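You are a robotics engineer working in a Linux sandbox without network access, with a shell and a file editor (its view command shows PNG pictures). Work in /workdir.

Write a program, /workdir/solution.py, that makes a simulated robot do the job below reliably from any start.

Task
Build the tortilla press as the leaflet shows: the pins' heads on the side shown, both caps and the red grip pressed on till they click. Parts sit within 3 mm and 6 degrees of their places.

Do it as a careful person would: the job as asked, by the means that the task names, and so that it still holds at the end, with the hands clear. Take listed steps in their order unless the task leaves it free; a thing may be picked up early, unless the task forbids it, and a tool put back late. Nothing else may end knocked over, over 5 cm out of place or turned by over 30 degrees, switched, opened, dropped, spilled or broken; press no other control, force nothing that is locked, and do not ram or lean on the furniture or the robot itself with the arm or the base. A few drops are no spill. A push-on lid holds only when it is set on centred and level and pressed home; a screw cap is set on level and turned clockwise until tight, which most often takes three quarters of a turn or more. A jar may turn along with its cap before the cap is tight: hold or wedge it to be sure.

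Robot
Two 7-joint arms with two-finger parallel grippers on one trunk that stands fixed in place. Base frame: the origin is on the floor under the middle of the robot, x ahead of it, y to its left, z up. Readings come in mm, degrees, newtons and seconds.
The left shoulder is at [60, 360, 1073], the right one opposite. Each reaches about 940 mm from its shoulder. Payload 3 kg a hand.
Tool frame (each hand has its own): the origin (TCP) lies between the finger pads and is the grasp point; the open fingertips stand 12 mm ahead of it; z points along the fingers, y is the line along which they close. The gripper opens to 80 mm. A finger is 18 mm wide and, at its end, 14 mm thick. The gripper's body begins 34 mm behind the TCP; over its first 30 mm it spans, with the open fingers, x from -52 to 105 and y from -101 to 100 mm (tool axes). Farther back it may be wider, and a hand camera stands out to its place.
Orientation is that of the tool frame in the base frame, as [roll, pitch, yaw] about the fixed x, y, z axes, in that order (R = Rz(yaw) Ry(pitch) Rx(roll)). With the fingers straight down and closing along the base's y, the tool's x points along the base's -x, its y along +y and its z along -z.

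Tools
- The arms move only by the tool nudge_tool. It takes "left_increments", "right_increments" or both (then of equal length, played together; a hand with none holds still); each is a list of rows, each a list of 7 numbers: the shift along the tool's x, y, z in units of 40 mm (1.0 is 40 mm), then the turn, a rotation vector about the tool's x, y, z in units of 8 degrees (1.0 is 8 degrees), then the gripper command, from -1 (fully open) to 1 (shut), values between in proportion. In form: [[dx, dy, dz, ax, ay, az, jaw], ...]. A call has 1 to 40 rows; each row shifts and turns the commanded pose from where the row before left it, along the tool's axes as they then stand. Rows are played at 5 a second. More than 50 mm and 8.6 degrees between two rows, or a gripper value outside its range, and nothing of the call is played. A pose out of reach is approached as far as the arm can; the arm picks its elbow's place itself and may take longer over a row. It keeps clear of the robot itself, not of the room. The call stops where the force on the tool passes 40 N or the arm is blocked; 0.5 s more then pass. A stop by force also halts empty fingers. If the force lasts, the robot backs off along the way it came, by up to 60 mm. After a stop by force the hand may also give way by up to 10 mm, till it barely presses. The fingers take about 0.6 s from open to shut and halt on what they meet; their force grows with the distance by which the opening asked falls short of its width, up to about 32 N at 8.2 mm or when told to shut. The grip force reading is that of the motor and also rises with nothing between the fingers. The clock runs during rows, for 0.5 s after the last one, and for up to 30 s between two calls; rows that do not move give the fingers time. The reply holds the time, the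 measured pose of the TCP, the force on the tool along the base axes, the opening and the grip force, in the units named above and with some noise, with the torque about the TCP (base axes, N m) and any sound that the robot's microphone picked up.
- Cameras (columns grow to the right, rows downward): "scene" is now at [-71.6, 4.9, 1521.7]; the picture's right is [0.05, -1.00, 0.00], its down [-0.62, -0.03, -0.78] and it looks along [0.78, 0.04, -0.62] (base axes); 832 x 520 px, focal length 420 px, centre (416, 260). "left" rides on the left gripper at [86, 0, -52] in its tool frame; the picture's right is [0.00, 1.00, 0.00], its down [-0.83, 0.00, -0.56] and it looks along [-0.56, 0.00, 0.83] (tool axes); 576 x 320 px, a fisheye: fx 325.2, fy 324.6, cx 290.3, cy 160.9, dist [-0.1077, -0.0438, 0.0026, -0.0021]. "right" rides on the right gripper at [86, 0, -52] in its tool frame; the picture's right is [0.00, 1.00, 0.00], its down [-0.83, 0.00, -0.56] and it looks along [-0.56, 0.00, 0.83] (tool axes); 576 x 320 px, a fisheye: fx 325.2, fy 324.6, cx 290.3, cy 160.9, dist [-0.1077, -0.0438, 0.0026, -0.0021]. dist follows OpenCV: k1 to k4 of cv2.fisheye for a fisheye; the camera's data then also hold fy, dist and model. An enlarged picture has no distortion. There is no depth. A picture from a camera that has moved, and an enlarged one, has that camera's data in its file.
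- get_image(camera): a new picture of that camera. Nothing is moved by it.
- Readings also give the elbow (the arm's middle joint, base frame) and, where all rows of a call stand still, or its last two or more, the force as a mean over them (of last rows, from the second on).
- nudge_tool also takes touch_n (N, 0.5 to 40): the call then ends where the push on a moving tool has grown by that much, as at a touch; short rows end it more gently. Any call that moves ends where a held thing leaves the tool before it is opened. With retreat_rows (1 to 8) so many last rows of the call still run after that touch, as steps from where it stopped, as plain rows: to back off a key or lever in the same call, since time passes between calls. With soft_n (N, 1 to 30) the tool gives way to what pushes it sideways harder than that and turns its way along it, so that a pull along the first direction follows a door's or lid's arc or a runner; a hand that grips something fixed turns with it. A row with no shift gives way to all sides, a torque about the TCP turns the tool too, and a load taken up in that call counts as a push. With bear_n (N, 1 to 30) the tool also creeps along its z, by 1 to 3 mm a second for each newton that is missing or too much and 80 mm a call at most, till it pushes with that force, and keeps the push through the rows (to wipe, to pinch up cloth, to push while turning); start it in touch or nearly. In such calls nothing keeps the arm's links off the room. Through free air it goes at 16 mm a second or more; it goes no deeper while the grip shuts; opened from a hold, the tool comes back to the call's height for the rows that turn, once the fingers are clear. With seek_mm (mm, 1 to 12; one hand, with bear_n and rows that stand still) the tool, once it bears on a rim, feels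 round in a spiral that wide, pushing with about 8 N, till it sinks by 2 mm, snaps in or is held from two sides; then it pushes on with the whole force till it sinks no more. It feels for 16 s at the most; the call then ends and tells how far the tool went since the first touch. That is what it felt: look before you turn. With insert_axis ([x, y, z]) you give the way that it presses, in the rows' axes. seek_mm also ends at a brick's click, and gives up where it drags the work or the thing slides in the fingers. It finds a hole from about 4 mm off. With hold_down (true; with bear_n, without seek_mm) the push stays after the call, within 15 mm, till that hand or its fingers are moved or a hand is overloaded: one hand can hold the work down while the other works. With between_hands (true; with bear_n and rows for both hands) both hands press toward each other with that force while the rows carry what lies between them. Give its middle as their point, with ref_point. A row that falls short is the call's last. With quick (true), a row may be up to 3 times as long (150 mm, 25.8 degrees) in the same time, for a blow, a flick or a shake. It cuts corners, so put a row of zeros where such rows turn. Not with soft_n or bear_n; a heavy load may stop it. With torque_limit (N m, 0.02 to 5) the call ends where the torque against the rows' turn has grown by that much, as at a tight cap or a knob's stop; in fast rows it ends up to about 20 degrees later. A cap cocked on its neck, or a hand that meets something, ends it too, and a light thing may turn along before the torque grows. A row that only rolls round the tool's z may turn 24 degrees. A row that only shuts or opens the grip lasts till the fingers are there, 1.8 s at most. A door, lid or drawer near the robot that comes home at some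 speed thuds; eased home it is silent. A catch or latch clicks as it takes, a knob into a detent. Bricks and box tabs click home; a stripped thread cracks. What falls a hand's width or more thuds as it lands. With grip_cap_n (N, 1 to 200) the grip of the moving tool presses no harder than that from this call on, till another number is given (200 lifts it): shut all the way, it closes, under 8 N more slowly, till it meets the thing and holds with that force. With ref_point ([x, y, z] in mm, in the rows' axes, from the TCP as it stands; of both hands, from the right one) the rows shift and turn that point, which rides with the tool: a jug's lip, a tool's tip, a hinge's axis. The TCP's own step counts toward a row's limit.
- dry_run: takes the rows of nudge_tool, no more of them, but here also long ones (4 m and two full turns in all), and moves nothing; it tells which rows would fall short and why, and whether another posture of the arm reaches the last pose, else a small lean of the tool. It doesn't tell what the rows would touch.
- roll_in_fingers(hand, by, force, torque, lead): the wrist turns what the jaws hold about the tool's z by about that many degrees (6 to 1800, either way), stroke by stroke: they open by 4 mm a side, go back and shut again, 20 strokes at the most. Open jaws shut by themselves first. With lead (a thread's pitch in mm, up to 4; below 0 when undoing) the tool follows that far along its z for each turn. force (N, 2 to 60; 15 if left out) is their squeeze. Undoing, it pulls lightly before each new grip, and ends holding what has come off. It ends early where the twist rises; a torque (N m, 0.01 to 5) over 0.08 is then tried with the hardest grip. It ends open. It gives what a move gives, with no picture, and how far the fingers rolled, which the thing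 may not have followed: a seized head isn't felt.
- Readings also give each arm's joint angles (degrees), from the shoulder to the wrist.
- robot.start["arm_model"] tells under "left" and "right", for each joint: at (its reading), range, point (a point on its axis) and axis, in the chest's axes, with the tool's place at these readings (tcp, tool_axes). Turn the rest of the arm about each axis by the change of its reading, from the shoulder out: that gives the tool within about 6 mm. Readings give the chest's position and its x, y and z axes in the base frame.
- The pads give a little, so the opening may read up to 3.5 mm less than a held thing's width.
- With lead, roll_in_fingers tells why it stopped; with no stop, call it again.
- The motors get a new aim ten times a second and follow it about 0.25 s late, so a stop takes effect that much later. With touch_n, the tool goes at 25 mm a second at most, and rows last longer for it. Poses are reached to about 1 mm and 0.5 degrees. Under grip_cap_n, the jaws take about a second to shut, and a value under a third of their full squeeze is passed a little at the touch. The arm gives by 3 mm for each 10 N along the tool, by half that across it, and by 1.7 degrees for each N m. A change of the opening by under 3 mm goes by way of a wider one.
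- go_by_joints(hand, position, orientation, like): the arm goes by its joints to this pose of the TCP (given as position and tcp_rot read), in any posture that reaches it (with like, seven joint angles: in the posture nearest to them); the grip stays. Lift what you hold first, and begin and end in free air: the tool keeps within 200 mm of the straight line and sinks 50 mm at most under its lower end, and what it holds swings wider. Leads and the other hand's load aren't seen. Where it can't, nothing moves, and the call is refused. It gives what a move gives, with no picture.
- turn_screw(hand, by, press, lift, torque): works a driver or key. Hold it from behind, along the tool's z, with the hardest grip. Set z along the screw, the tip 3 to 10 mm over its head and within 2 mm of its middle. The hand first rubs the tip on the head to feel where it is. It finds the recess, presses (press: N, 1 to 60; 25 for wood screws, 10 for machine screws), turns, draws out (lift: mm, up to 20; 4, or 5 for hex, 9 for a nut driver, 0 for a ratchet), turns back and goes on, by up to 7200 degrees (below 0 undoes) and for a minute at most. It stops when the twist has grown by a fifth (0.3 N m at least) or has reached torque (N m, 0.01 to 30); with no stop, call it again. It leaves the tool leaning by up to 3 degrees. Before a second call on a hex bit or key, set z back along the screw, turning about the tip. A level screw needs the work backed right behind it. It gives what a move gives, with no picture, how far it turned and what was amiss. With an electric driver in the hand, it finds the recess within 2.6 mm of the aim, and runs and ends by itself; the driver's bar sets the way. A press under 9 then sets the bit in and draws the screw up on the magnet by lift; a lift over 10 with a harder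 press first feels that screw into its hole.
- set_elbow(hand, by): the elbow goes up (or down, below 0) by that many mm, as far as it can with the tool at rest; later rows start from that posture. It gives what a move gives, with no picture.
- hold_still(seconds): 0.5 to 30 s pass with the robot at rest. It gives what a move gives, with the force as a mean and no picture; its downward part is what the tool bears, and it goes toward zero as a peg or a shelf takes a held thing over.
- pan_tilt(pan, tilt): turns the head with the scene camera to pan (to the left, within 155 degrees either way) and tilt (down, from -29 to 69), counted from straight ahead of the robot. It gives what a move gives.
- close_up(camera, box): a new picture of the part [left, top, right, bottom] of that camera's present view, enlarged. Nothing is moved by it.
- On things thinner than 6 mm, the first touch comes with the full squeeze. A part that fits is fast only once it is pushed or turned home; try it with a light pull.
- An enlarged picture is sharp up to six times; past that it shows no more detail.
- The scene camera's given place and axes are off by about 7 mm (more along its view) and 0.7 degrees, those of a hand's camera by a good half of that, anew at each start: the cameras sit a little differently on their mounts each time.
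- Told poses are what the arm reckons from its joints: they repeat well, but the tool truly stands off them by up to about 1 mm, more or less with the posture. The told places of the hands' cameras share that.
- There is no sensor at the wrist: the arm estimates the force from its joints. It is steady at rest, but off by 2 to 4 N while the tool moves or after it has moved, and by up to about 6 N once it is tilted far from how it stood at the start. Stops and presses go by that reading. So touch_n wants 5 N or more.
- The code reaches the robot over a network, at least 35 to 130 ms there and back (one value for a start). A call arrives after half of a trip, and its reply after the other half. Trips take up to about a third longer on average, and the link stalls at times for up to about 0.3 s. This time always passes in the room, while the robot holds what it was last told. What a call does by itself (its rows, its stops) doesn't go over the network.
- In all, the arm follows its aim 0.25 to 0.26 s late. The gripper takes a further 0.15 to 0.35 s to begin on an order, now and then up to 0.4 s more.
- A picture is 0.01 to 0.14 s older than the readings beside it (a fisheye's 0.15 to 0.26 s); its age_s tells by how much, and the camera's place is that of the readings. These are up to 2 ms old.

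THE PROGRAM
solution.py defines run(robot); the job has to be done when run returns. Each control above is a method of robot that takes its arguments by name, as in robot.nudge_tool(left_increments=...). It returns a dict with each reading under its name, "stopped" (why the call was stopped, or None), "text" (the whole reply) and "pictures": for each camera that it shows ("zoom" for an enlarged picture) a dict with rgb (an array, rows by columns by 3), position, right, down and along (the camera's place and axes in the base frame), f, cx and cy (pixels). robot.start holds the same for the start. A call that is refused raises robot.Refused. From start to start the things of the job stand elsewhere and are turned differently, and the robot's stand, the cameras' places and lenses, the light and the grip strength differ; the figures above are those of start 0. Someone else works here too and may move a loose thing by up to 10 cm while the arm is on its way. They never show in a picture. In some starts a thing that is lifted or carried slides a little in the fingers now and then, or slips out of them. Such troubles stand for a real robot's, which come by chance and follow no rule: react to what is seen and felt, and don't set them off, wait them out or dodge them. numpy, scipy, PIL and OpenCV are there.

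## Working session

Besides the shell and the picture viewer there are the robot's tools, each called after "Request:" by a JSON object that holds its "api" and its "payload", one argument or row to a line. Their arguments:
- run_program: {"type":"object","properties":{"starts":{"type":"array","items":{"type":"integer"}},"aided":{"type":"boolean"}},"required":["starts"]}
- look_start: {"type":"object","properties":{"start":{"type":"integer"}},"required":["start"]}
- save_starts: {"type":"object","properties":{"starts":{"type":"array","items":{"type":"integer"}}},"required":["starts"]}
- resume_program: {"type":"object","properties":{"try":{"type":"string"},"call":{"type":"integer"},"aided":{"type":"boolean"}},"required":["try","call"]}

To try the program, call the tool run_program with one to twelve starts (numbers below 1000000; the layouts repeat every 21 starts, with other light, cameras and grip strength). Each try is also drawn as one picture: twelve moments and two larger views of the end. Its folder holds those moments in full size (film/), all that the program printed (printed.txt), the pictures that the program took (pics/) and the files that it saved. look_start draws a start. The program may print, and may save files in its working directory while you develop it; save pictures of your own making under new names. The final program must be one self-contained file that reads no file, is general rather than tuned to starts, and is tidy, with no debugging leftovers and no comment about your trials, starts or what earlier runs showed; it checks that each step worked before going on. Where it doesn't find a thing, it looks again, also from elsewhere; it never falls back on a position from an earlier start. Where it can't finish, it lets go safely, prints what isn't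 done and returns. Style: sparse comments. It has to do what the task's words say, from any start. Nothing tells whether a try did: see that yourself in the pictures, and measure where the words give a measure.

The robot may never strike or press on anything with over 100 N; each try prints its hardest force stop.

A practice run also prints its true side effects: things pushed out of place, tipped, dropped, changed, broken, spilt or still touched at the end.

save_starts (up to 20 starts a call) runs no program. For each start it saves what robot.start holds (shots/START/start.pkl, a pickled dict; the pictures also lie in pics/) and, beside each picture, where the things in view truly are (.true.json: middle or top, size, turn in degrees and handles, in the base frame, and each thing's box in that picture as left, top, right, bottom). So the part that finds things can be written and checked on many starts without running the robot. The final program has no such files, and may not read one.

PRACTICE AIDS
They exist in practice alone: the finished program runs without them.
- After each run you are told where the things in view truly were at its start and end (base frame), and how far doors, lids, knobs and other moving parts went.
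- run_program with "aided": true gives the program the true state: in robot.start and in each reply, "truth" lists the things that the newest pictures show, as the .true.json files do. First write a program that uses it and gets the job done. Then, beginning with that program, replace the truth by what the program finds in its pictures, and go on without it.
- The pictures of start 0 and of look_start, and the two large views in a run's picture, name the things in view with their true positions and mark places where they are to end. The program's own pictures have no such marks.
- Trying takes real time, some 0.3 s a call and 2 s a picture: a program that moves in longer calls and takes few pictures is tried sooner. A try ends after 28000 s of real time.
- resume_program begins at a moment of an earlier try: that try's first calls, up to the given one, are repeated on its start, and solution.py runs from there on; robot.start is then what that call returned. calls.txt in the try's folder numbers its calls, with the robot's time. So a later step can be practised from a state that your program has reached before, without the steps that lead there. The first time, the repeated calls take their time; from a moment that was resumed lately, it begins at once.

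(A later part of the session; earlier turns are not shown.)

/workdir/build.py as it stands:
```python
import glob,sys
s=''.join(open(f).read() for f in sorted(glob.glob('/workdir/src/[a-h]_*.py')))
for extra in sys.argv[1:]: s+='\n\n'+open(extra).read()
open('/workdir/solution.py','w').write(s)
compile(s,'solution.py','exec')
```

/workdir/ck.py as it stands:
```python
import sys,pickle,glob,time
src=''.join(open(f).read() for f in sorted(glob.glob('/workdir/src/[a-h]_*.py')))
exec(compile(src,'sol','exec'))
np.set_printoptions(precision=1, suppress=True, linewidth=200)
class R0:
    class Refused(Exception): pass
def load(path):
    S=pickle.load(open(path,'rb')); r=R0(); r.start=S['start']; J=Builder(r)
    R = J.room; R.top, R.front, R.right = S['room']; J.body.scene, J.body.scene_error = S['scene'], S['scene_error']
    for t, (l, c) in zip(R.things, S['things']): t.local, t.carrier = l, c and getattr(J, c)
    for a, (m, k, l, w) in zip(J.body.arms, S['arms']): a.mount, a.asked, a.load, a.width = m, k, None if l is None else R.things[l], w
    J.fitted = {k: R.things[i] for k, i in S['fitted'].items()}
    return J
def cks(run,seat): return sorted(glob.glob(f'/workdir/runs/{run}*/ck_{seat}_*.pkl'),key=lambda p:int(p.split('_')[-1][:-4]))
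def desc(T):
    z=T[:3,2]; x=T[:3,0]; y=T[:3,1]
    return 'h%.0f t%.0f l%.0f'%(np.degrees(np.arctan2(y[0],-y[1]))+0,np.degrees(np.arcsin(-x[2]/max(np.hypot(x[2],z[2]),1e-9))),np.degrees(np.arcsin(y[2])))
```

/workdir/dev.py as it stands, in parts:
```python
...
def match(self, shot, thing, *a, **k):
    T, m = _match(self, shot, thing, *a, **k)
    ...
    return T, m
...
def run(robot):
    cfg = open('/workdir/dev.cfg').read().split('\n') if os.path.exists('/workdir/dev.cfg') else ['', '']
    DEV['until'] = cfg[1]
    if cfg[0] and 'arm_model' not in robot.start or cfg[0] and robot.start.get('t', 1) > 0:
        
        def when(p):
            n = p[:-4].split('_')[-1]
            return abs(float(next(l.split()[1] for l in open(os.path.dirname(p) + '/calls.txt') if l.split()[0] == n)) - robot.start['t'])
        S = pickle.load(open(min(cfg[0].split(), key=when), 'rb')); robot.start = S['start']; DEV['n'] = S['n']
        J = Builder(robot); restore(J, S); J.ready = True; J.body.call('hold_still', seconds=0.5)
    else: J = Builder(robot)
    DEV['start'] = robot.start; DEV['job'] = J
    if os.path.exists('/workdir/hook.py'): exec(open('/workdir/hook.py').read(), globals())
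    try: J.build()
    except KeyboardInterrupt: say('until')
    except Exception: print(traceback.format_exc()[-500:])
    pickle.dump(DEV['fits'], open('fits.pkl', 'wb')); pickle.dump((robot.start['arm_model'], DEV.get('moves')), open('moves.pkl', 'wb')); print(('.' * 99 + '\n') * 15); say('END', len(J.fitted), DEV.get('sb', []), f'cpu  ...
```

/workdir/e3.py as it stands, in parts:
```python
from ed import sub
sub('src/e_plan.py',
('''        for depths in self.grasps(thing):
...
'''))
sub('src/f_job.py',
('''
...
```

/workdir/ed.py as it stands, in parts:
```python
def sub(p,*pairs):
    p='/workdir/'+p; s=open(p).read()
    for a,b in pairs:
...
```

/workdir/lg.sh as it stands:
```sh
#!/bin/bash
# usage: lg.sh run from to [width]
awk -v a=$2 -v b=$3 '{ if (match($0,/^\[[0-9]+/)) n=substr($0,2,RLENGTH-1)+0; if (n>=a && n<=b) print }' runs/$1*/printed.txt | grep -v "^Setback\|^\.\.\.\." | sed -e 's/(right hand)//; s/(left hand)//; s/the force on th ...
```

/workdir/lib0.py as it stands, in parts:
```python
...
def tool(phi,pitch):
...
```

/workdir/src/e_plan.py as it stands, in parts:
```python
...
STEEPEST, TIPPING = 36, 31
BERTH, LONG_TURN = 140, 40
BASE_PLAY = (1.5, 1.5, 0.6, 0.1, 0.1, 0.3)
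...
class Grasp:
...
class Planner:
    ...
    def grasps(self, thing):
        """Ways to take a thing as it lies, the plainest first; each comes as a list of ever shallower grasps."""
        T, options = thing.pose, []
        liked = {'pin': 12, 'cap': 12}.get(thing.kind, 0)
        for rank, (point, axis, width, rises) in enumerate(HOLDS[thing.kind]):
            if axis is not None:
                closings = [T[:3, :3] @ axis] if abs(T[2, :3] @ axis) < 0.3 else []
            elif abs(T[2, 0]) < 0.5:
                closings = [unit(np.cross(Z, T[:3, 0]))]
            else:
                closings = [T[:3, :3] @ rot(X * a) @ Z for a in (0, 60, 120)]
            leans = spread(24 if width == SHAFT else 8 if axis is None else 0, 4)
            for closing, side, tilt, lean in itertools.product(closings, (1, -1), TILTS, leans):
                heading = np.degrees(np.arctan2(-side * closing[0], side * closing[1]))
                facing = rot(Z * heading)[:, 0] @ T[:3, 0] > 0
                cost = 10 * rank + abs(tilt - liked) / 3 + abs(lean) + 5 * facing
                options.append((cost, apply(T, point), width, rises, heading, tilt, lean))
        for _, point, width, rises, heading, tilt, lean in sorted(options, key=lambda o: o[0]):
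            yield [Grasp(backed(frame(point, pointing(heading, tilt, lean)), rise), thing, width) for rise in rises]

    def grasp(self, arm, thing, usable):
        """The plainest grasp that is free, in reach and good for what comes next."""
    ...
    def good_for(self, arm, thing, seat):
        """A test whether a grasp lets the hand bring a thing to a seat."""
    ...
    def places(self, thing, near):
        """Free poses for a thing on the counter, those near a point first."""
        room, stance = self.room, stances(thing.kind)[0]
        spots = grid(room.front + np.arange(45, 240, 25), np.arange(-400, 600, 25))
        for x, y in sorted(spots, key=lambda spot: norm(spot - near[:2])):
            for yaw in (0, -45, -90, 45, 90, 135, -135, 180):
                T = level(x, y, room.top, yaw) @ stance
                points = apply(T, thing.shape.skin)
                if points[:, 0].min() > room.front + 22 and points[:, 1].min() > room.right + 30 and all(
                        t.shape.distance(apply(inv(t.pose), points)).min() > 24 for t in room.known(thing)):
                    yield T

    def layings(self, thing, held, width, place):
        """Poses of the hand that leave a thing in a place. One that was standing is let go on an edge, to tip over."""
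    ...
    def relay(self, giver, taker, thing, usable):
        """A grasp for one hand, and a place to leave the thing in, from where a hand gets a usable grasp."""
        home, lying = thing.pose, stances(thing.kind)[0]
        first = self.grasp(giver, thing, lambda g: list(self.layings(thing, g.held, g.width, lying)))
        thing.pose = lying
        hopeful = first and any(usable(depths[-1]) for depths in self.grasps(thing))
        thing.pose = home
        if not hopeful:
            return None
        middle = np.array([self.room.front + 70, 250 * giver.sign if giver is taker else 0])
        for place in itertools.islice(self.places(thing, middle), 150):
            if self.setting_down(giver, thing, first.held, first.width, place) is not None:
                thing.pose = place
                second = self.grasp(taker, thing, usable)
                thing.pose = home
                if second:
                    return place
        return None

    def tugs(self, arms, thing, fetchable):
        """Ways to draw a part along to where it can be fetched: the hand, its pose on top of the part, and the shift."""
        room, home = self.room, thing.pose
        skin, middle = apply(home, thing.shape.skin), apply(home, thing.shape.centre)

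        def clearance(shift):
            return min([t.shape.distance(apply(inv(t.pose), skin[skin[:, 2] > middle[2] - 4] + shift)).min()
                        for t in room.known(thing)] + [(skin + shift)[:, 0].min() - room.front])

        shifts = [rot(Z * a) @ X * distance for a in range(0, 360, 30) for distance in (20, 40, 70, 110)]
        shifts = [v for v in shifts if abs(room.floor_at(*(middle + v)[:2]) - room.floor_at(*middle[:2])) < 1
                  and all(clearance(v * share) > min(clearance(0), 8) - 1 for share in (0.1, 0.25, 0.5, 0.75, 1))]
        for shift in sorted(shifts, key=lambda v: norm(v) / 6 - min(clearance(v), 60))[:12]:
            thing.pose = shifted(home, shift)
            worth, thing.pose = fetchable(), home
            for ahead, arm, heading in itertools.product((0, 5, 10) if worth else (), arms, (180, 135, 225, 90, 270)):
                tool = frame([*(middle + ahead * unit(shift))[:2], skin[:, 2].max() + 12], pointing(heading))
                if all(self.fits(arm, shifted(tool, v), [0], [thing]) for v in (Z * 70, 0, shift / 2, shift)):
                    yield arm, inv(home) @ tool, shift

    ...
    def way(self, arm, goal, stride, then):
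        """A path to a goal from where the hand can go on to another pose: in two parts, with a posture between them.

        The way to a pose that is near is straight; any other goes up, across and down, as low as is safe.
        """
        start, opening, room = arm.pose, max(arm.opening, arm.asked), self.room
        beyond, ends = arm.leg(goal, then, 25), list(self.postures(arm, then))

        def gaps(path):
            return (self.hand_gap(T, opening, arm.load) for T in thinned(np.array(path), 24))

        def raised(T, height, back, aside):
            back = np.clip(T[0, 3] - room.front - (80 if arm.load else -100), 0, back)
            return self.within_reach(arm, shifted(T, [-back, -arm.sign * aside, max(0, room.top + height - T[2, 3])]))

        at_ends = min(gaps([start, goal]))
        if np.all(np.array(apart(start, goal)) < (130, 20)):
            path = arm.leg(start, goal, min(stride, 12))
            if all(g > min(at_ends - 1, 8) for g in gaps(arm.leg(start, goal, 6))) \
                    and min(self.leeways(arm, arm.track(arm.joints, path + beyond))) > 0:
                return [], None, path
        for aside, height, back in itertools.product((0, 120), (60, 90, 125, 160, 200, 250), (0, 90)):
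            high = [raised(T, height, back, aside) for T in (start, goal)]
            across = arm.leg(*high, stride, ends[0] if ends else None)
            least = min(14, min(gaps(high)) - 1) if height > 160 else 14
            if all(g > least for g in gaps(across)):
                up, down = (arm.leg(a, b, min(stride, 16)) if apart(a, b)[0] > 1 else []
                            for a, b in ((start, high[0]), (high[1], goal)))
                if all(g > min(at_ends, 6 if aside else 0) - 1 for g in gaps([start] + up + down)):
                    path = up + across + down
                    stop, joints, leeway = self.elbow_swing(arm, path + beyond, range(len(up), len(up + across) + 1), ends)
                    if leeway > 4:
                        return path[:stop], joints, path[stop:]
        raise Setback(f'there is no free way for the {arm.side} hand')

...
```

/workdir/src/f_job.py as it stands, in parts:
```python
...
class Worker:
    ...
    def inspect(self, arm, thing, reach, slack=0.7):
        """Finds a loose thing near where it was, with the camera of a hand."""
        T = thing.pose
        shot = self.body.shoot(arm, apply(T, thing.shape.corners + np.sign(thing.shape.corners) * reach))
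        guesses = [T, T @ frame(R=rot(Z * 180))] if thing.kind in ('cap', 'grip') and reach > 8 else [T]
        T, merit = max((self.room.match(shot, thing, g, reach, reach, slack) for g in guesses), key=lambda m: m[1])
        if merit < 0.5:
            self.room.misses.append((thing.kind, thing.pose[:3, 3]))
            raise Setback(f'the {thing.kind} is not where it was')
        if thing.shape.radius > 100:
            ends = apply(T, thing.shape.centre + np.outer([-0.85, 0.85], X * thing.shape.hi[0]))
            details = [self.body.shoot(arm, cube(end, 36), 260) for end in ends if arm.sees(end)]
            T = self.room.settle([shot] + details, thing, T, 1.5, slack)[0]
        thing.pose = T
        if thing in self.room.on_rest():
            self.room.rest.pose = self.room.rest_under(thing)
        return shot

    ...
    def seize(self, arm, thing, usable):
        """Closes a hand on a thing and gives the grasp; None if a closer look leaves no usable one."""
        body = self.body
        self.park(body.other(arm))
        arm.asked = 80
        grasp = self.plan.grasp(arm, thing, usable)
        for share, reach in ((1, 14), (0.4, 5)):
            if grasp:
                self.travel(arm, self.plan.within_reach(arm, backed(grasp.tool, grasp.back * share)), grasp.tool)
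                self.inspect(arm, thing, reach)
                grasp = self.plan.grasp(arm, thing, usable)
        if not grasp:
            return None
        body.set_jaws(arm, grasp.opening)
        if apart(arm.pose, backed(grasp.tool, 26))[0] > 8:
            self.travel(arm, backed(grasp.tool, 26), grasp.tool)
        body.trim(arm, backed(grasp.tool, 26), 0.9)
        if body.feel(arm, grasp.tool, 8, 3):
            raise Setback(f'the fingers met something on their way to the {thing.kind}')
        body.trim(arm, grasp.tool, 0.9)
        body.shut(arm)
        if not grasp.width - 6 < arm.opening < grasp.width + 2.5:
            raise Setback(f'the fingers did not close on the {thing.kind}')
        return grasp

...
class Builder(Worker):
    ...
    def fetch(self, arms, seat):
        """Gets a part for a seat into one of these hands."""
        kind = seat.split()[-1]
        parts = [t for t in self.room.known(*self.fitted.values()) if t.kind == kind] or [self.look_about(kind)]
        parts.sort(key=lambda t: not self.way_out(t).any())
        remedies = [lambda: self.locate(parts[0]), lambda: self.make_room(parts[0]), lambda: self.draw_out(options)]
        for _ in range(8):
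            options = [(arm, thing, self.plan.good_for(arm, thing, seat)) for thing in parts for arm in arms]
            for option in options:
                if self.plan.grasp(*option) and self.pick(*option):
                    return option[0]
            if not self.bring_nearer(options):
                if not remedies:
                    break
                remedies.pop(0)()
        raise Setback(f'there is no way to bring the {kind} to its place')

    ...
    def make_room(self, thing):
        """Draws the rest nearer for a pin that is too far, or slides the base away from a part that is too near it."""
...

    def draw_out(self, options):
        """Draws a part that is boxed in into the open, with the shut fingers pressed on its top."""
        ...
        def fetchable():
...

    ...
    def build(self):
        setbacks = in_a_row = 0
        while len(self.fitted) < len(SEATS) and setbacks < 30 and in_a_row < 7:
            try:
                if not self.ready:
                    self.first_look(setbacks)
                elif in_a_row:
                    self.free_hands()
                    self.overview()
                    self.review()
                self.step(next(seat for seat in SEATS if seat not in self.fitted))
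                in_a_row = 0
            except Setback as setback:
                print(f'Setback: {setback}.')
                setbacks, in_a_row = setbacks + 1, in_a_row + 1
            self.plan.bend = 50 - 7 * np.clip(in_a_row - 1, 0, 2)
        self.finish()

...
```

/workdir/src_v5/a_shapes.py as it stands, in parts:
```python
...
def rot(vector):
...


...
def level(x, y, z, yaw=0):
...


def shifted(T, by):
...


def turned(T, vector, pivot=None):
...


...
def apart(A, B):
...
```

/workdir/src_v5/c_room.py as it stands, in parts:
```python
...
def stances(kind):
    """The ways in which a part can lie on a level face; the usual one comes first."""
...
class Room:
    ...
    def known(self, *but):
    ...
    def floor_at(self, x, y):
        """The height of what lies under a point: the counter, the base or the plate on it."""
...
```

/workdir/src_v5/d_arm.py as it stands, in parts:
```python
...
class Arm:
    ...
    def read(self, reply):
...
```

```bash
cd /workdir && ./lg.sh 027_start43 330 500 150 | grep  "STEP\|SETBACK\|pick\|holds\|put_down\|draw_out\|make_room\| -> \|cap \[\|LOST" | grep -v "\] -> \[64[89]\|cap \[54" | head -90; cat > a3.py <<'EOF'
exec(open('/workdir/ck.py').read())
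J=load(cks('026_start45','high_cap')[1]); R=J.room; P=J.plan
thing=[t for t in R.known(*J.fitted.values()) if t.kind=='cap'][0]
for st in (1,2):
  for yaw in (0,15,30,45):
   for dz in (0,0.8):
    thing.pose=level(692.4,-75.8,R.top+dz,yaw)@stances('cap')[st]
    lying=stances('cap')[0]
    out=[]
    for giver in J.body.arms:
        g=P.grasp(giver,thing,lambda g: list(P.layings(thing,g.held,g.width,lying)))
        pl=P.relay(giver,J.left,thing,P.good_for(J.left,thing,'high cap'))
        out.append((g and (desc(g.tool),round(g.tool[2,3]-R.top,1)),None if pl is None else pl[:2,3]))
    print(st,yaw,dz,out)
EOF
python3 a3.py
```

```text
[331 600s] STEP high cap cpu 1
[331 600s] pick right cap
[333 603s] -> [ 642.4 -365.8 925.5] -123.0 err [0.4 0.2 0.5] yaw 6 tilt 0
[335 609s] -> [ 642.6 -365.2 925.6] 72.9 err [0.6 0.8 0.6] yaw 22 tilt 0
[341 625s] holds cap w 18.7 [ 1.3 -0. 4.8] joints [ -29.5 15.8 24.3 119.7 25.6 47.5 -104.8]
[341 625s] put_down right
[342 625s] fit best_fit cap [342] 0.72 moved [ 0.5 -0.2 -0.5] [-0.3 0.4 -0.5]
[342 625s] fit best_fit cap [342] 0.73 moved [-1.7 -0.1 1. ] [-0.1 -2.7 -0.1]
[342 625s] fit best_fit cap [342] 0.50 moved [ 1.1 -0. -0.7] [ 0.3 -0.8 -0.1]
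[342 625s] fit best_fit cap [342] 0.72 moved [-0. 0. 0.] [-0.1 0.1 -0.1]
[342 625s] fit best_fit cap [342] 0.70 moved [ 0.1 0. -0.4] [-0.1 2.2 -0.1]
[342 625s] fit best_fit cap [342] 0.76 moved [-0.1 0. 0.3] [-0.1 -2.5 -0.2]
[342 625s] fit best_fit cap [342] 0.73 moved [-0. 0. -0.8] [-0.3 -0. -0.2]
[342 625s] fit best_fit cap [342] 0.66 moved [-0.1 0. 1.3] [ 0. -0.4 -0. ]
[343 631s] SETBACK the right hand did not get to its place (stopped in row 25 : the held thing left the tool; the commanded pose is now the measured o
[343 631s] SETBACK the cap has slipped out of the hand
[351 642s] cap [ 668.2 -239.1 924.1] -44 err [-0.8 -0.1 0.1] yaw 20 tilt 90
[355 646s] fit refit cap [353] 0.96 moved [-0.1 -1.1 -0.1] [-0.5 21.6 0.5]
[355 646s] STEP high cap cpu 4
[355 646s] pick right cap
[357 650s] -> [ 668.6 -238.9 924.8] -44.6 err [-0.4 0.1 0.8] yaw 19 tilt 90
[359 652s] -> [ 668.6 -238.7 925.2] -44.6 err [-0.4 0.3 1.2] yaw 19 tilt 90
[365 663s] holds cap w 20.8 [-3.1 0. 4. ] joints [ 12. 17.5 1.3 115.8 -16. 41.5 69.6]
[365 663s] put_down right
[366 663s] fit best_fit cap [366] 0.97 moved [-0.3 -0.1 0.4] [ 0. -0. 0.1]
[366 663s] fit best_fit cap [366] 0.60 moved [ 0.7 0.4 -0.4] [-0.4 0.3 -0. ]
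[366 663s] fit best_fit cap [366] 0.84 moved [ 1.1 0.4 -0.6] [-0.8 1.6 -0.5]
[371 681s] pick left cap
[374 689s] -> [574.2 99.1 925.2] -45.5 err [0.2 0.1 1.2] yaw 1 tilt 90
[376 692s] -> [573.5 99.9 925.5] -45.3 err [-0.5 0.9 1.5] yaw 1 tilt 90
[382 702s] holds cap w 20.8 [-3.3 0. 4.3] joints [ 18. 9. 8.3 129.9 5.8 30. -24. ]
[383 707s] SETBACK the left hand did not get to its place (stopped in row 19 : the held thing left the tool; the commanded pose is now the measured on
[383 707s] SETBACK the cap has slipped out of the hand
[388 711s] cap [600.8 23.1 977.5] 140 err [-1.2 1.1 0.5] yaw 5 tilt 90
[392 717s] fit refit cap [390] 0.93 moved [-0.1 -0.8 -0.1] [-0.5 22.1 0.6]
[392 717s] STEP high cap cpu 9
[395 728s] -> [603.2 22.3 977.5] 134.7 err [1.2 0.3 0.5] yaw -0 tilt 90
[395 728s] make_room cap
[395 728s] draw_out
[397 746s] -> [603.2 22.7 976.5] 134.5 err [ 1.2 0.7 -0.5] yaw -1 tilt 90
[404 761s] -> [612.6 38. 976.5] 133.9 err [ 1.6 0. -0.5] yaw -0 tilt 90
[404 761s] SETBACK there is no way to bring the cap to its place
[409 768s] cap [612.6 38. 976.5] 134 err [ 1.6 0. -0.5] yaw -0 tilt 90
[413 772s] fit refit cap [411] 0.96 moved [ 0.2 -0.7 -0.1] [-0.5 21.4 0.6]
[413 772s] STEP high cap cpu 31
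[416 782s] -> [612.8 38.2 976.6] 133.9 err [ 1.8 0.2 -0.4] yaw -0 tilt 90
[416 782s] make_room cap
[416 782s] draw_out
[418 798s] -> [612.1 38.1 976.3] 133.9 err [ 1.1 0.1 -0.7] yaw -0 tilt 90
[425 813s] -> [626. 43.8 976.7] 133.3 err [ 2. -0.2 -0.3] yaw -1 tilt 90
[425 813s] pick right cap
[428 826s] -> [623.6 44.2 978. ] 133.7 err [-0.4 0.2 1. ] yaw -0 tilt 90
[430 828s] -> [623.6 44.3 978.4] 133.7 err [-0.4 0.3 1.4] yaw -0 tilt 90
[437 840s] holds cap w 20.8 [-2.6 -0. 6.5] joints [ 34. 31.8 2.2 81.9 -2.2 70.3 -97.1]
[437 840s] put_down right
[438 840s] fit best_fit cap [438] 0.86 moved [ 0.3 -0. 0. ] [-0.2 0.2 -0.5]
[438 840s] fit best_fit cap [438] 0.49 moved [0.3 0.1 0.5] [ 0.7 0.3 -0. ]
[438 840s] fit best_fit cap [438] 0.67 moved [ 1.4 -0.2 -1. ] [-0. 0.3 -0.2]
[442 852s] pick left cap
[445 866s] -> [548.9 99.6 925.1] 134.9 err [-0.1 0.6 1.1] yaw -0 tilt 90
[445 866s] holds cap w 80.1 [548.9 99.6 925.1] joints [ 41.5 6.3 -13.7 121.4 2. 52.7 -198.1]
[445 866s] pick right cap
[448 880s] -> [548.1 99.8 925.1] 135.1 err [-0.9 0.8 1.1] yaw 0 tilt 90
[450 882s] -> [548.3 99.5 925.2] 135.1 err [-0.7 0.5 1.2] yaw 0 tilt 90
[456 894s] holds cap w 20.8 [2.7 0. 3.1] joints [ 28.2 30. 20.7 96.4 -26.7 58.5 106.1]
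[456 894s] put_down right
[457 894s] fit best_fit cap [457] 0.97 moved [ 0. -0.1 -0. ] [ 0.1 -0.1 -0.1]
[457 894s] fit best_fit cap [457] 0.62 moved [ 2. -0.1 -0.5] [ 0.1 -0. -0. ]
[457 894s] fit best_fit cap [457] 0.68 moved [ 2.4 -0. -0.8] [-0.6 0.5 -0.1]
[461 903s] pick left cap
[464 915s] -> [549.9 99.4 925.1] 134.6 err [-0.1 0.4 1.1] yaw -0 tilt 90
[464 915s] holds cap w 80.1 [549.9 99.4 925.1] joints [ 41.8 6. -14. 121.6 1.7 52.8 -198. ]
[464 915s] pick right cap
[467 928s] -> [549.6 99.3 924.9] 134.8 err [-0.4 0.3 0.9] yaw -0 tilt 90
[469 931s] -> [549.5 99.4 925.3] 134.9 err [-0.5 0.4 1.3] yaw -0 tilt 90
[477 944s] holds cap w 20.8 [ 2.3 -0. 3. ] joints [ 26.8 30.3 22.1 96.3 -26.8 58.4 106.3]
[477 944s] put_down right
[478 944s] fit best_fit cap [478] 0.96 moved [ 0. -0.1 0. ] [ 0.1 -0.1 0. ]
[478 944s] fit best_fit cap [478] 0.62 moved [ 1.6 -0. -0.4] [ 0. 0. -0.]
[478 944s] fit best_fit cap [478] 0.70 moved [ 2.6 0. -0.9] [-0.6 0.5 -0. ]
[482 952s] pick left cap
[485 964s] -> [549.6 100.6 925.2] 134.8 err [-0.4 0.6 1.2] yaw -0 tilt 90
[487 967s] -> [549.8 100.5 925.4] 134.8 err [-0.2 0.5 1.4] yaw -0 tilt 90
[493 977s] holds cap w 20.8 [-2.9 -0. 2.2] joints [ 40.3 10.9 -12.6 124.2 3.7 45.5 -199.7]
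[494 982s] SETBACK the left hand did not get to its place (stopped in row 17 : the held thing left the tool; the commanded pose is now the measured on
[494 982s] SETBACK the cap has slipped out of the hand
[499 989s] cap [649. 91. 924.1] -75 err [-1. 1. 0.1] yaw 27 tilt 90
1 0 0 [(('h-150 t25 l0', np.float64(14.8)), array([572., 250.])), (('h-150 t25 l0', np.float64(14.8)), array([572., -25.]))]
1 0 0.8 [(('h-150 t25 l0', np.float64(15.6)), array([572., 250.])), (('h-150 t25 l0', np.float64(15.6)), array([572., -25.]))]
1 15 0 [(('h-135 t25 l0', np.float64(14.8)), array([572., 250.])), (('h-135 t25 l0', np.float64(14.8)), array([572., -25.]))]
1 15 0.8 [(('h-135 t25 l0', np.float64(15.6)), array([572., 250.])), (('h-135 t25 l0', np.float64(15.6)), array([572., -25.]))]
1 30 0 [(('h-120 t25 l0', np.float64(14.8)), array([572., 250.])), (('h-120 t25 l0', np.float64(14.8)), array([572., -25.]))]
1 30 0.8 [(('h-120 t25 l0', np.float64(15.6)), array([572., 250.])), (('h-120 t25 l0', np.float64(15.6)), array([572., -25.]))]
1 45 0 [(('h-165 t25 l0', np.float64(14.8)), array([572., 250.])), (('h-105 t25 l0', np.float64(14.8)), array([572., -25.]))]
1 45 0.8 [(('h-165 t25 l0', np.float64(15.6)), array([572., 250.])), (('h-105 t25 l0', np.float64(15.6)), array([572., -25.]))]
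2 0 0 [(None, None), (None, None)]
2 0 0.8 [(None, None), (None, None)]
2 15 0 [(None, None), (None, None)]
2 15 0.8 [(None, None), (None, None)]
2 30 0 [(None, None), (None, None)]
2 30 0.8 [(None, None), (None, None)]
2 45 0 [(None, None), (None, None)]
2 45 0.8 [(None, None), (None, None)]
```

```bash
cd /workdir && python3 - <<'EOF'
from ed import sub
sub('src/e_plan.py',
("""                closings = [T[:3, :3] @ rot(X * a) @ Z for a in (0, 60, 120)]
""","""                closings = [T[:3, :3] @ rot(X * a) @ Z for a in np.arange(0, 180, thing.shape.period)]
                point = X * np.sign(T[2, 0]) * (thing.shape.hi[0] - 7)
"""),
("""        for x, y in sorted(spots, key=lambda spot: norm(spot - near[:2])):""",
"""        for x, y in sorted(spots, key=lambda spot: norm(spot - near[:2]) + 3 * max(0, room.front + INLAND - spot[0])):"""),
("middle = np.array([self.room.front + 70, 250 * giver.sign if giver is taker else 0])","middle = np.array([self.room.front + INLAND, 250 * giver.sign if giver is taker else 0])"),
("""                thing.pose = place
                second = self.grasp(taker, thing, usable)
                thing.pose = home
                if second:
                    return place
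        return None
""","""                if self.holds_at(thing, place, lambda: self.grasp(taker, thing, usable)):
                    return place
        return None

    def holds_at(self, thing, place, test):
        \"\"\"Whether a test would hold with the thing in another place, also if it ended up a little off.\"\"\"
        home = thing.local
        for off in (1, -1):
            thing.pose = shifted(turned(place, Z * 2 * off), np.array([2, 2, 0]) * off)
            if not (passed := test()):
                break
        thing.local = home
        return passed
"""),
("""            thing.pose = shifted(home, shift)
            worth, thing.pose = fetchable(), home
            for ahead,""","""            worth = self.holds_at(thing, shifted(home, shift), fetchable)
            for ahead,"""),
("""        The way to a pose that is near is straight; any other goes up, across and down, as low as is safe.
""","""        The way to a pose that is near is straight; any other goes up, across and down, as low as is safe.
        A part is carried over the counter rather than along its edge.
"""),
("""        at_ends = min(gaps([start, goal]))
""","""        def inland(T):
            return shifted(T, X * max(0, room.front + INLAND - T[0, 3])) if arm.load else T

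        def leg(a, b, step):
            return arm.leg(a, b, min(stride, step)) if apart(a, b)[0] > 1 else []

        at_ends = min(gaps([start, goal]))
"""),
("""            across = arm.leg(*high, stride, ends[0] if ends else None)
""","""            a, b = map(inland, high)
            across = leg(high[0], a, stride) + arm.leg(a, b, stride, ends[0] if ends else None) + leg(b, high[1], stride)
"""),
("""                up, down = (arm.leg(a, b, min(stride, 16)) if apart(a, b)[0] > 1 else []
                            for a, b in ((start, high[0]), (high[1], goal)))
""","""                up, down = leg(start, high[0], 16), leg(high[1], goal, 16)
"""),
("back = np.clip(T[0, 3] - room.front - (80 if arm.load else -100), 0, back)","back = np.clip(T[0, 3] - room.front - (INLAND if arm.load else -100), 0, back)"),
("BERTH, LONG_TURN = 140, 40","BERTH, LONG_TURN, INLAND = 140, 40, 95"))
sub('src/f_job.py',
("""        if merit < 0.5:
            self.room.misses""","""        if merit < 0.65 and reach > 8 and len(stances(thing.kind)) > 1:
            spot = level(*T[:2, 3], self.room.floor_at(*T[:2, 3]))
            others = (self.room.match(shot, thing, spot @ stance, reach, 180, slack) for stance in stances(thing.kind))
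            T, merit = max([(T, merit), *others], key=lambda m: m[1] + 0.08 * (m[0] is T))
        if merit < 0.5:
            self.room.misses"""),
("""                self.inspect(arm, thing, reach)
                grasp = self.plan.grasp(arm, thing, usable)
""","""                before = thing.pose
                self.inspect(arm, thing, reach)
                same = max(apart(before, thing.pose)) < 2.5 and Grasp(thing.pose @ inv(grasp.held), thing, grasp.width)
                grasp = self.plan.grasp(arm, thing, usable) or same
"""),
("lambda: self.make_room(parts[0]), lambda: self.draw_out(options)]","lambda: self.make_room(parts[0])] + [lambda: self.draw_out(options)] * 2"),
("for _ in range(8):\n            options","for _ in range(9):\n            options"),
("setbacks < 30 and in_a_row < 7","setbacks < 40 and in_a_row < 9"))
EOF
python3 a3.py | cut -c1-150 | sed -n '1p;9,16p'; cat fk.sh; ./fk.sh -b 2>&1 | tail -24
```

```text
1 0 0 [(('h-150 t25 l0', np.float64(14.8)), array([597., 250.])), (('h-150 t25 l0', np.float64(14.8)), array([597., -25.]))]
2 0 0 [(('h150 t25 l0', np.float64(14.8)), array([597., 275.])), (('h150 t25 l0', np.float64(14.8)), array([597., -25.]))]
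2 0 0.8 [(('h150 t25 l0', np.float64(15.6)), array([597., 275.])), (('h150 t25 l0', np.float64(15.6)), array([597., -25.]))]
2 15 0 [(('h165 t25 l0', np.float64(14.8)), array([597., 275.])), (('h165 t25 l0', np.float64(14.8)), array([597., -25.]))]
2 15 0.8 [(('h165 t25 l0', np.float64(15.6)), array([597., 275.])), (('h165 t25 l0', np.float64(15.6)), array([597., -25.]))]
2 30 0 [(('h180 t25 l0', np.float64(14.8)), array([597., 275.])), (('h180 t25 l0', np.float64(14.8)), array([597., -25.]))]
2 30 0.8 [(('h180 t25 l0', np.float64(15.6)), array([597., 275.])), (('h180 t25 l0', np.float64(15.6)), array([597., -25.]))]
2 45 0 [(('h-165 t25 l0', np.float64(14.8)), array([597., 275.])), (('h-165 t25 l0', np.float64(14.8)), array([597., -25.]))]
2 45 0.8 [(('h-165 t25 l0', np.float64(15.6)), array([597., 275.])), (('h-165 t25 l0', np.float64(15.6)), array([597., -25.]))]
#!/bin/bash
(python3 fake.py $1 0 1 2 3 4 5 6 7 8 9 > /tmp/fa.txt 2>&1 & python3 fake.py $1 10 11 12 13 14 15 16 17 18 19 > /tmp/fb.txt 2>&1; wait; cat /tmp/fa.txt /tmp/fb.txt | cut -c1-${2:-220} | awk '{k=$4; c[k]++; if ($1!="BAD" || c[k]%4==1) print}')
3 ok ['grip'] rows 1852 calls 167 cpu 16 front 504.0 gap/spare/j4 [30.  7. 39.] swings 3
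4 ok ['grip'] rows 1785 calls 166 cpu 8 front 548.0 gap/spare/j4 [33.  9. 45.] swings 6
5 ok ['grip'] rows 1653 calls 154 cpu 7 front 500.0 gap/spare/j4 [40. 34. 54.] swings 3
6 ok ['grip'] rows 2126 calls 188 cpu 13 front 496.0 gap/spare/j4 [61. 10. 50.] swings 3
7 ok ['grip'] rows 1836 calls 166 cpu 7 front 502.0 gap/spare/j4 [25. 21. 48.] swings 4
8 ok ['grip'] rows 2027 calls 185 cpu 13 front 550.0 gap/spare/j4 [20. 10. 41.] swings 1
9 ok ['grip'] rows 2064 calls 179 cpu 11 front 508.0 gap/spare/j4 [26. 17. 53.] swings 4
10 ok ['grip'] rows 1760 calls 167 cpu 10 front 504.0 gap/spare/j4 [34. 12. 57.] swings 2
BAD right call 46 ['fit_loose', 'slide_in', 'line_up', 'travel', 'follow'] [10. 70. 98.] [ 706. -104. 1005.] [ -6.  29.  36.  98. -43.  55. -79.]
BAD right call 46 ['fit_loose', 'slide_in', 'line_up', 'travel', 'follow'] [  8.  72. 101.] [ 685.  -92. 1005.] [  -8.   27.   40.  101.  -45.   54. -102.]
BAD right call 47 ['fit_loose', 'slide_in', 'line_up', 'travel', 'follow'] [  7.  70. 104.] [ 670.  -83. 1005.] [ -10.   26.   43.  104.  -47.   54. -120.]
BAD right call 47 ['fit_loose', 'slide_in', 'line_up', 'travel', 'follow'] [  7.  66. 107.] [ 649.  -70. 1005.] [ -12.   24.   47.  107.  -50.   54. -143.]
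BAD right call 47 ['fit_loose', 'slide_in', 'line_up', 'travel', 'follow'] [  8.  43. 110.] [ 629.  -58. 1005.] [ -14.   23.   51.  110.  -52.   54. -166.]
BAD right call 47 ['fit_loose', 'slide_in', 'line_up', 'travel', 'follow'] [  9.  19. 113.] [ 608.  -46. 1005.] [ -16.   22.   55.  113.  -54.   54. -190.]
11 ok ['grip'] rows 2170 calls 195 cpu 28 front 506.0 gap/spare/j4 [ 7.  7. 44.] swings 5
12 ok ['grip'] rows 1975 calls 198 cpu 40 front 500.0 gap/spare/j4 [18. 14. 40.] swings 12
13 ok ['grip'] rows 1895 calls 180 cpu 19 front 602.0 gap/spare/j4 [60.  9. 18.] swings 6
14 ok ['grip'] rows 1940 calls 165 cpu 9 front 508.0 gap/spare/j4 [19. 21. 46.] swings 0
15 ok ['grip'] rows 1792 calls 166 cpu 8 front 502.0 gap/spare/j4 [25. 14. 61.] swings 3
16 ok ['grip'] rows 1773 calls 167 cpu 11 front 508.0 gap/spare/j4 [49. 17. 50.] swings 1
BAD right call 27 ['fit_loose', 'fetch', 'pick', 'seize', 'travel', 'follow'] [  8.  72. 102.] [ 643. -143. 1093.] [ 14.  11.   4. 102.   9.  65. -58.]
17 ok ['grip'] rows 1817 calls 175 cpu 16 front 496.0 gap/spare/j4 [ 8. 19. 41.] swings 11
18 ok ['grip'] rows 1903 calls 170 cpu 11 front 502.0 gap/spare/j4 [18.  5. 34.] swings 3
19 ok ['grip'] rows 1907 calls 179 cpu 19 front 502.0 gap/spare/j4 [21. 14. 49.] swings 4
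```

```bash
cd /workdir && head -5 /tmp/fa.txt | cut -c1-150; printf '\n\n' > dev.cfg; sed -i "s/print(('.' \* 99 + '\\\\n') \* 15)/print(('.' * 99 + '\\\\n') * 20)/; s/say('END', len(J.fitted), DEV.get('sb', \[\])/say('END', len(J.fitted), [f'{n} {s[:44]}' for n, s in DEV.get('sb', []) if 'left the tool' not in s]/" dev.py && tail -1 dev.py | cut -c150-420 && python3 build.py dev.py
```

```text
0 ok ['grip'] rows 2094 calls 190 cpu 10 front 502.0 gap/spare/j4 [76. 21. 51.] swings 1
1 ok ['grip'] rows 1889 calls 179 cpu 14 front 498.0 gap/spare/j4 [64. 10. 47.] swings 0
2 ok ['grip'] rows 1939 calls 177 cpu 27 front 502.0 gap/spare/j4 [18. 20. 43.] swings 4
3 ok ['grip'] rows 1852 calls 167 cpu 16 front 504.0 gap/spare/j4 [30.  7. 39.] swings 3
4 ok ['grip'] rows 1785 calls 166 cpu 8 front 548.0 gap/spare/j4 [33.  9. 45.] swings 6
* 99 + '\n') * 20); say('END', len(J.fitted), [f'{n} {s[:44]}' for n, s in DEV.get('sb', []) if 'left the tool' not in s], f'cpu {time.process_time():.0f}')
```

Request:
{"api": "run_program", "payload": {
  "starts": [42,44,46,47,48,50,51,52,54,55,56,57],
  "aided": true
}}

```text
start 42: the program ran to its end; ended at 728 s after 360 calls; force stops 1, the hardest at 40 N; side effects: none; picture: runs/029_start42/film.png
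truly, at the start (base frame, mm): press base middle [703.0, -32.0, 970.0], turned 178.0 degrees; top plate middle [627.0, 227.0, 940.0], turned -2.0 degrees; pressure block middle [667.0, 412.0, 930.0], turned 157.0 degrees; press lever middle [718.0, -171.0, 926.0], turned -174.0 degrees; pivot pin middle [788.0, -319.0, 930.0], turned 62.0 degrees; pivot pin middle [838.0, -345.0, 930.0], turned 62.0 degrees; lever grip middle [742.0, -232.0, 929.0], turned -178.0 degrees; pin cap middle [580.0, -319.0, 924.0], turned -16.0 degrees; pin cap middle [551.0, -361.0, 924.0], turned 18.0 degrees; tortilla press leaflet middle [882.0, 303.0, 1048.0], turned -90.0 degrees; pin rest middle [807.0, -344.0, 923.0], turned -118.0 degrees
truly, at the end (base frame, mm): press base middle [640.0, 26.0, 970.0], turned 1.0 degrees; top plate middle [622.0, 26.0, 973.0], turned 1.0 degrees; pressure block middle [694.0, 28.0, 983.0], turned 0.0 degrees; press lever middle [630.0, 27.0, 1009.0], turned 2.0 degrees; pivot pin middle [746.0, 25.0, 1008.0], turned 1.0 degrees; pivot pin middle [531.0, 22.0, 977.0], turned 1.0 degrees; lever grip middle [488.0, 24.0, 1009.0], turned -69.0 degrees; pin cap middle [745.0, 71.0, 1008.0], turned 1.0 degrees; pin cap middle [530.0, 68.0, 977.0], turned 1.0 degrees
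truly, parts that move: wrap drawer slides from 0 (shut) to 357 (open) mm: 0 at the start, 0 to 0 on the way, 0 at the end; baking tool drawer slides from 0 (shut) to 357 (open) mm: 0 at the start, 0 to 0 on the way, 0 at the end
d 0.1 degrees from its place.
The low pin is 0.7 mm and 0.6 degrees from its place.
The low cap is 0.7 mm and 0.3 degrees from its place.
The block is 0.3 mm and 2.8 degrees from its place.
The lever is 1.3 mm and 0.4 degrees from its place.
The high pin is 1.5 mm and 0.4 degrees from its place.
The high cap is 0.7 mm and 0.3 degrees from its place.
The grip is 1.1 mm and 0.1 degrees from its place.
[359 723s] free_hands
The press is built.
...................................................................................................
...................................................................................................
...................................................................................................
...................................................................................................
...................................................................................................
...................................................................................................
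...................................................................................................
...................................................................................................
...................................................................................................
...................................................................................................
...................................................................................................
...................................................................................................
...................................................................................................
...................................................................................................
...................................................................................................
...................................................................................................
...................................................................................................
...................................................................................................
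...................................................................................................
...................................................................................................

[360 728s] END 8 ['86 the base met something'] cpu 34

start 44: the program ran to its end; ended at 1604 s after 1077 calls; force stops 1, the hardest at 40 N; side effects: none; picture: runs/029_start44/film.png
truly, at the start (base frame, mm): press base middle [725.0, 70.0, 970.0], turned 173.0 degrees; top plate middle [674.0, 335.0, 940.0], turned -94.0 degrees; pressure block middle [544.0, 448.0, 930.0], turned -178.0 degrees; press lever middle [727.0, -71.0, 926.0], turned 180.0 degrees; pivot pin middle [838.0, -155.0, 930.0], turned 83.0 degrees; pivot pin middle [893.0, -162.0, 930.0], turned 83.0 degrees; lever grip middle [710.0, -132.0, 929.0], turned -164.0 degrees; pin cap middle [684.0, -242.0, 924.0], turned -15.0 degrees; pin cap middle [535.0, -163.0, 924.0], turned -6.0 degrees; pin rest middle [864.0, -172.0, 923.0], turned -97.0 degrees; tortilla press leaflet middle [879.0, 410.0, 1048.0], turned -90.0 degrees
truly, at the end (base frame, mm): press base middle [649.0, 203.0, 970.0], turned 5.0 degrees; top plate middle [632.0, 200.0, 973.0], turned 4.0 degrees; pressure block middle [703.0, 205.0, 983.0], turned 4.0 degrees; press lever middle [638.0, 210.0, 1009.0], turned 23.0 degrees; pivot pin middle [541.0, 191.0, 977.0], turned 5.0 degrees; pivot pin middle [754.0, 208.0, 1008.0], turned 3.0 degrees; lever grip middle [598.0, 50.0, 929.0], turned 90.0 degrees; pin cap middle [751.0, 254.0, 1008.0], turned -10.0 degrees; pin cap middle [537.0, 237.0, 977.0], turned 4.0 degrees
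truly, parts that move: wrap drawer slides from 0 (shut) to 357 (open) mm: 0 at the start, 0 to 0 on the way, 0 at the end; baking tool drawer slides from 0 (shut) to 357 (open) mm: 0 at the start, 0 to 0 on the way, 0 at the end
 on the tool changed by as mu
[1072 1593s] let_go right
[1074 1597s] let_go right
Not fitted: grip.
...................................................................................................
...................................................................................................
...................................................................................................
...................................................................................................
...................................................................................................
...................................................................................................
...................................................................................................
...................................................................................................
...................................................................................................
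...................................................................................................
...................................................................................................
...................................................................................................
...................................................................................................
...................................................................................................
...................................................................................................
...................................................................................................
...................................................................................................
...................................................................................................
...................................................................................................
...................................................................................................

[1077 1604s] END 7 ['60 the base met something', '169 the block is not where it was', '333 the grip has slipped out of the hand', '372 the grip has slipped out of the hand', '433 the grip did not click', '550 the grip does not go in', '655 the grip does not go in', '758 the grip does not go in', '864 the grip does not go in', '965 the grip does not go in', '1068 the grip does not go in'] cpu 126

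start 46: the program ran to its end; ended at 600 s after 313 calls; force stops 0; side effects: none; picture: runs/029_start46/film.png
truly, at the start (base frame, mm): press base middle [829.0, 72.0, 970.0], turned -3.0 degrees; top plate middle [694.0, 302.0, 940.0], turned -82.0 degrees; pressure block middle [630.0, 529.0, 930.0], turned -74.0 degrees; press lever middle [770.0, -76.0, 926.0], turned 177.0 degrees; pivot pin middle [760.0, -205.0, 930.0], turned 101.0 degrees; pivot pin middle [815.0, -194.0, 930.0], turned 101.0 degrees; lever grip middle [649.0, -138.0, 929.0], turned -174.0 degrees; pin cap middle [628.0, -231.0, 924.0], turned 0.0 degrees; pin cap middle [626.0, -295.0, 924.0], turned -34.0 degrees; pin rest middle [790.0, -213.0, 923.0], turned -79.0 degrees; tortilla press leaflet middle [909.0, 425.0, 1048.0], turned -91.0 degrees
truly, at the end (base frame, mm): press base middle [700.0, 114.0, 970.0], turned -1.0 degrees; top plate middle [682.0, 114.0, 973.0], turned -1.0 degrees; pressure block middle [753.0, 114.0, 983.0], turned 179.0 degrees; press lever middle [690.0, 114.0, 1009.0], turned -3.0 degrees; pivot pin middle [805.0, 109.0, 1008.0], turned -1.0 degrees; pivot pin middle [591.0, 112.0, 977.0], turned -1.0 degrees; lever grip middle [548.0, 115.0, 1009.0], turned -84.0 degrees; pin cap middle [592.0, 158.0, 977.0], turned -1.0 degrees; pin cap middle [806.0, 156.0, 1008.0], turned -1.0 degrees
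truly, parts that move: wrap drawer slides from 0 (shut) to 357 (open) mm: 0 at the start, 0 to 0 on the way, 0 at the end; baking tool drawer slides from 0 (shut) to 357 (open) mm: 0 at the start, 0 to 0 on the way, 0 at the end
egrees from its place.
The low pin is 0.9 mm and 0.7 degrees from its place.
The low cap is 0.7 mm and 0.5 degrees from its place.
The block is 1.1 mm and 0.5 degrees from its place.
The lever is 0.7 mm and 0.7 degrees from its place.
The high pin is 1.3 mm and 0.6 degrees from its place.
The high cap is 1.0 mm and 0.1 degrees from its place.
The grip is 0.8 mm and 0.6 degrees from its place.
[312 595s] free_hands
The press is built.
...................................................................................................
...................................................................................................
...................................................................................................
...................................................................................................
...................................................................................................
...................................................................................................
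...................................................................................................
...................................................................................................
...................................................................................................
...................................................................................................
...................................................................................................
...................................................................................................
...................................................................................................
...................................................................................................
...................................................................................................
...................................................................................................
...................................................................................................
...................................................................................................
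...................................................................................................
...................................................................................................

[313 600s] END 8 ['17 the plate is not where it was'] cpu 32

start 47: the program ran to its end; ended at 603 s after 308 calls; force stops 0; side effects: none; picture: runs/029_start47/film.png
truly, at the start (base frame, mm): press base middle [752.0, 78.0, 970.0], turned 1.0 degrees; top plate middle [645.0, 376.0, 940.0], turned -92.0 degrees; pressure block middle [645.0, 601.0, 930.0], turned -135.0 degrees; press lever middle [754.0, -52.0, 926.0], turned 179.0 degrees; pivot pin middle [811.0, -146.0, 930.0], turned 50.0 degrees; pivot pin middle [854.0, -182.0, 930.0], turned 50.0 degrees; lever grip middle [584.0, -158.0, 929.0], turned 171.0 degrees; pin cap middle [540.0, -86.0, 924.0], turned -16.0 degrees; pin cap middle [609.0, -309.0, 924.0], turned -29.0 degrees
truly, at the end (base frame, mm): press base middle [648.0, 91.0, 970.0], turned 0.0 degrees; top plate middle [631.0, 91.0, 973.0], turned 0.0 degrees; pressure block middle [702.0, 90.0, 983.0], turned 0.0 degrees; press lever middle [639.0, 91.0, 1009.0], turned 3.0 degrees; pivot pin middle [754.0, 87.0, 1008.0], turned 0.0 degrees; pivot pin middle [540.0, 88.0, 977.0], turned 0.0 degrees; lever grip middle [497.0, 91.0, 1009.0], turned 76.0 degrees; pin cap middle [540.0, 134.0, 977.0], turned 0.0 degrees; pin cap middle [754.0, 133.0, 1008.0], turned 0.0 degrees
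truly, parts that move: wrap drawer slides from 0 (shut) to 357 (open) mm: 0 at the start, 0 to 0 on the way, 0 at the end; baking tool drawer slides from 0 (shut) to 357 (open) mm: 0 at the start, 0 to 0 on the way, 0 at the end
mm and 1.0 degrees from its place.
The low cap is 0.6 mm and 0.1 degrees from its place.
The block is 2.3 mm and 0.9 degrees from its place.
The lever is 1.0 mm and 0.9 degrees from its place.
The high pin is 3.5 mm and 0.0 degrees from its place.
The high cap is 0.6 mm and 0.6 degrees from its place.
The grip is 0.9 mm and 0.9 degrees from its place.
[307 598s] free_hands
The press is built.
...................................................................................................
...................................................................................................
...................................................................................................
...................................................................................................
...................................................................................................
...................................................................................................
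...................................................................................................
...................................................................................................
...................................................................................................
...................................................................................................
...................................................................................................
...................................................................................................
...................................................................................................
...................................................................................................
...................................................................................................
...................................................................................................
...................................................................................................
...................................................................................................
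...................................................................................................
...................................................................................................

[308 603s] END 8 ['191 the cap has slipped out of the hand', '207 the cap is not where it was'] cpu 31

start 48: the program ran to its end; ended at 2058 s after 1260 calls; force stops 2, the hardest at 40 N; side effects: none; picture: runs/029_start48/film.png
truly, at the start (base frame, mm): press base middle [750.0, -76.0, 970.0], turned 172.0 degrees; top plate middle [652.0, 139.0, 940.0], turned -176.0 degrees; pressure block middle [588.0, 373.0, 930.0], turned -147.0 degrees; press lever middle [709.0, -210.0, 926.0], turned -180.0 degrees; pivot pin middle [778.0, -322.0, 930.0], turned 123.0 degrees; pivot pin middle [825.0, -292.0, 930.0], turned 123.0 degrees; lever grip middle [626.0, -275.0, 929.0], turned -171.0 degrees; pin cap middle [637.0, -330.0, 924.0], turned 17.0 degrees; pin cap middle [639.0, -389.0, 924.0], turned -29.0 degrees; tortilla press leaflet middle [879.0, 260.0, 1048.0], turned -90.0 degrees
truly, at the end (base frame, mm): press base middle [643.0, -67.0, 970.0], turned -11.0 degrees; top plate middle [626.0, -63.0, 973.0], turned -12.0 degrees; pressure block middle [696.0, -77.0, 983.0], turned -12.0 degrees; press lever middle [633.0, -65.0, 1009.0], turned -13.0 degrees; pivot pin middle [746.0, -91.0, 1008.0], turned -11.0 degrees; pivot pin middle [536.0, -48.0, 977.0], turned -11.0 degrees; lever grip middle [494.0, -37.0, 1009.0], turned 58.0 degrees; pin cap middle [755.0, -46.0, 1008.0], turned 169.0 degrees; pin cap middle [545.0, -2.0, 977.0], turned -12.0 degrees
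truly, parts that move: wrap drawer slides from 0 (shut) to 357 (open) mm: 0 at the start, 0 to 0 on the way, 0 at the end; baking tool drawer slides from 0 (shut) to 357 (open) mm: 0 at the start, 0 to 0 on the way, 0 at the end
s built.
...................................................................................................
...................................................................................................
...................................................................................................
...................................................................................................
...................................................................................................
...................................................................................................
...................................................................................................
...................................................................................................
...................................................................................................
...................................................................................................
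...................................................................................................
...................................................................................................
...................................................................................................
...................................................................................................
...................................................................................................
...................................................................................................
...................................................................................................
...................................................................................................
...................................................................................................
...................................................................................................

[1260 2058s] END 8 ['65 the base met something', '197 the block has slipped out of the hand', '219 the block has slipped out of the hand', '298 the pin has slipped out of the hand', '365 the cap has slipped out of the hand', '494 the cap has slipped out of the hand', '534 the cap has slipped out of the hand', '694 the grip does not go in', '810 the grip has slipped out of the hand', '1000 the grip does not go in', '1103 the grip does not go in', '1207 the grip does not go in'] cpu 140

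start 50: the program ran to its end; ended at 707 s after 360 calls; force stops 1, the hardest at 40 N; side effects: none; picture: runs/029_start50/film.png
truly, at the start (base frame, mm): press base middle [766.0, 23.0, 970.0], turned 171.0 degrees; top plate middle [696.0, 296.0, 940.0], turned -99.0 degrees; pressure block middle [624.0, 499.0, 930.0], turned -60.0 degrees; press lever middle [759.0, -110.0, 926.0], turned 180.0 degrees; pivot pin middle [751.0, -293.0, 930.0], turned 58.0 degrees; pivot pin middle [798.0, -322.0, 930.0], turned 58.0 degrees; lever grip middle [784.0, -199.0, 929.0], turned 171.0 degrees; pin cap middle [608.0, -186.0, 924.0], turned 5.0 degrees; pin cap middle [675.0, -217.0, 924.0], turned -21.0 degrees; pin rest middle [767.0, -319.0, 923.0], turned -122.0 degrees; tortilla press leaflet middle [917.0, 387.0, 1048.0], turned -88.0 degrees
truly, at the end (base frame, mm): press base middle [691.0, 110.0, 970.0], turned 4.0 degrees; top plate middle [673.0, 109.0, 973.0], turned 4.0 degrees; pressure block middle [744.0, 114.0, 983.0], turned 4.0 degrees; press lever middle [681.0, 109.0, 1009.0], turned 9.0 degrees; pivot pin middle [796.0, 115.0, 1008.0], turned 4.0 degrees; pivot pin middle [582.0, 99.0, 977.0], turned 4.0 degrees; lever grip middle [539.0, 98.0, 1009.0], turned 10.0 degrees; pin cap middle [578.0, 146.0, 977.0], turned 4.0 degrees; pin cap middle [793.0, 161.0, 1008.0], turned 4.0 degrees
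truly, parts that move: wrap drawer slides from 0 (shut) to 357 (open) mm: 0 at the start, 0 to 0 on the way, 0 at the end; baking tool drawer slides from 0 (shut) to 357 (open) mm: 0 at the start, 0 to 0 on the way, 0 at the end
d 0.4 degrees from its place.
The low pin is 0.9 mm and 0.5 degrees from its place.
The low cap is 0.3 mm and 0.5 degrees from its place.
The block is 1.1 mm and 1.1 degrees from its place.
The lever is 1.3 mm and 0.5 degrees from its place.
The high pin is 1.4 mm and 1.5 degrees from its place.
The high cap is 0.5 mm and 0.2 degrees from its place.
The grip is 1.2 mm and 1.3 degrees from its place.
[359 702s] free_hands
The press is built.
...................................................................................................
...................................................................................................
...................................................................................................
...................................................................................................
...................................................................................................
...................................................................................................
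...................................................................................................
...................................................................................................
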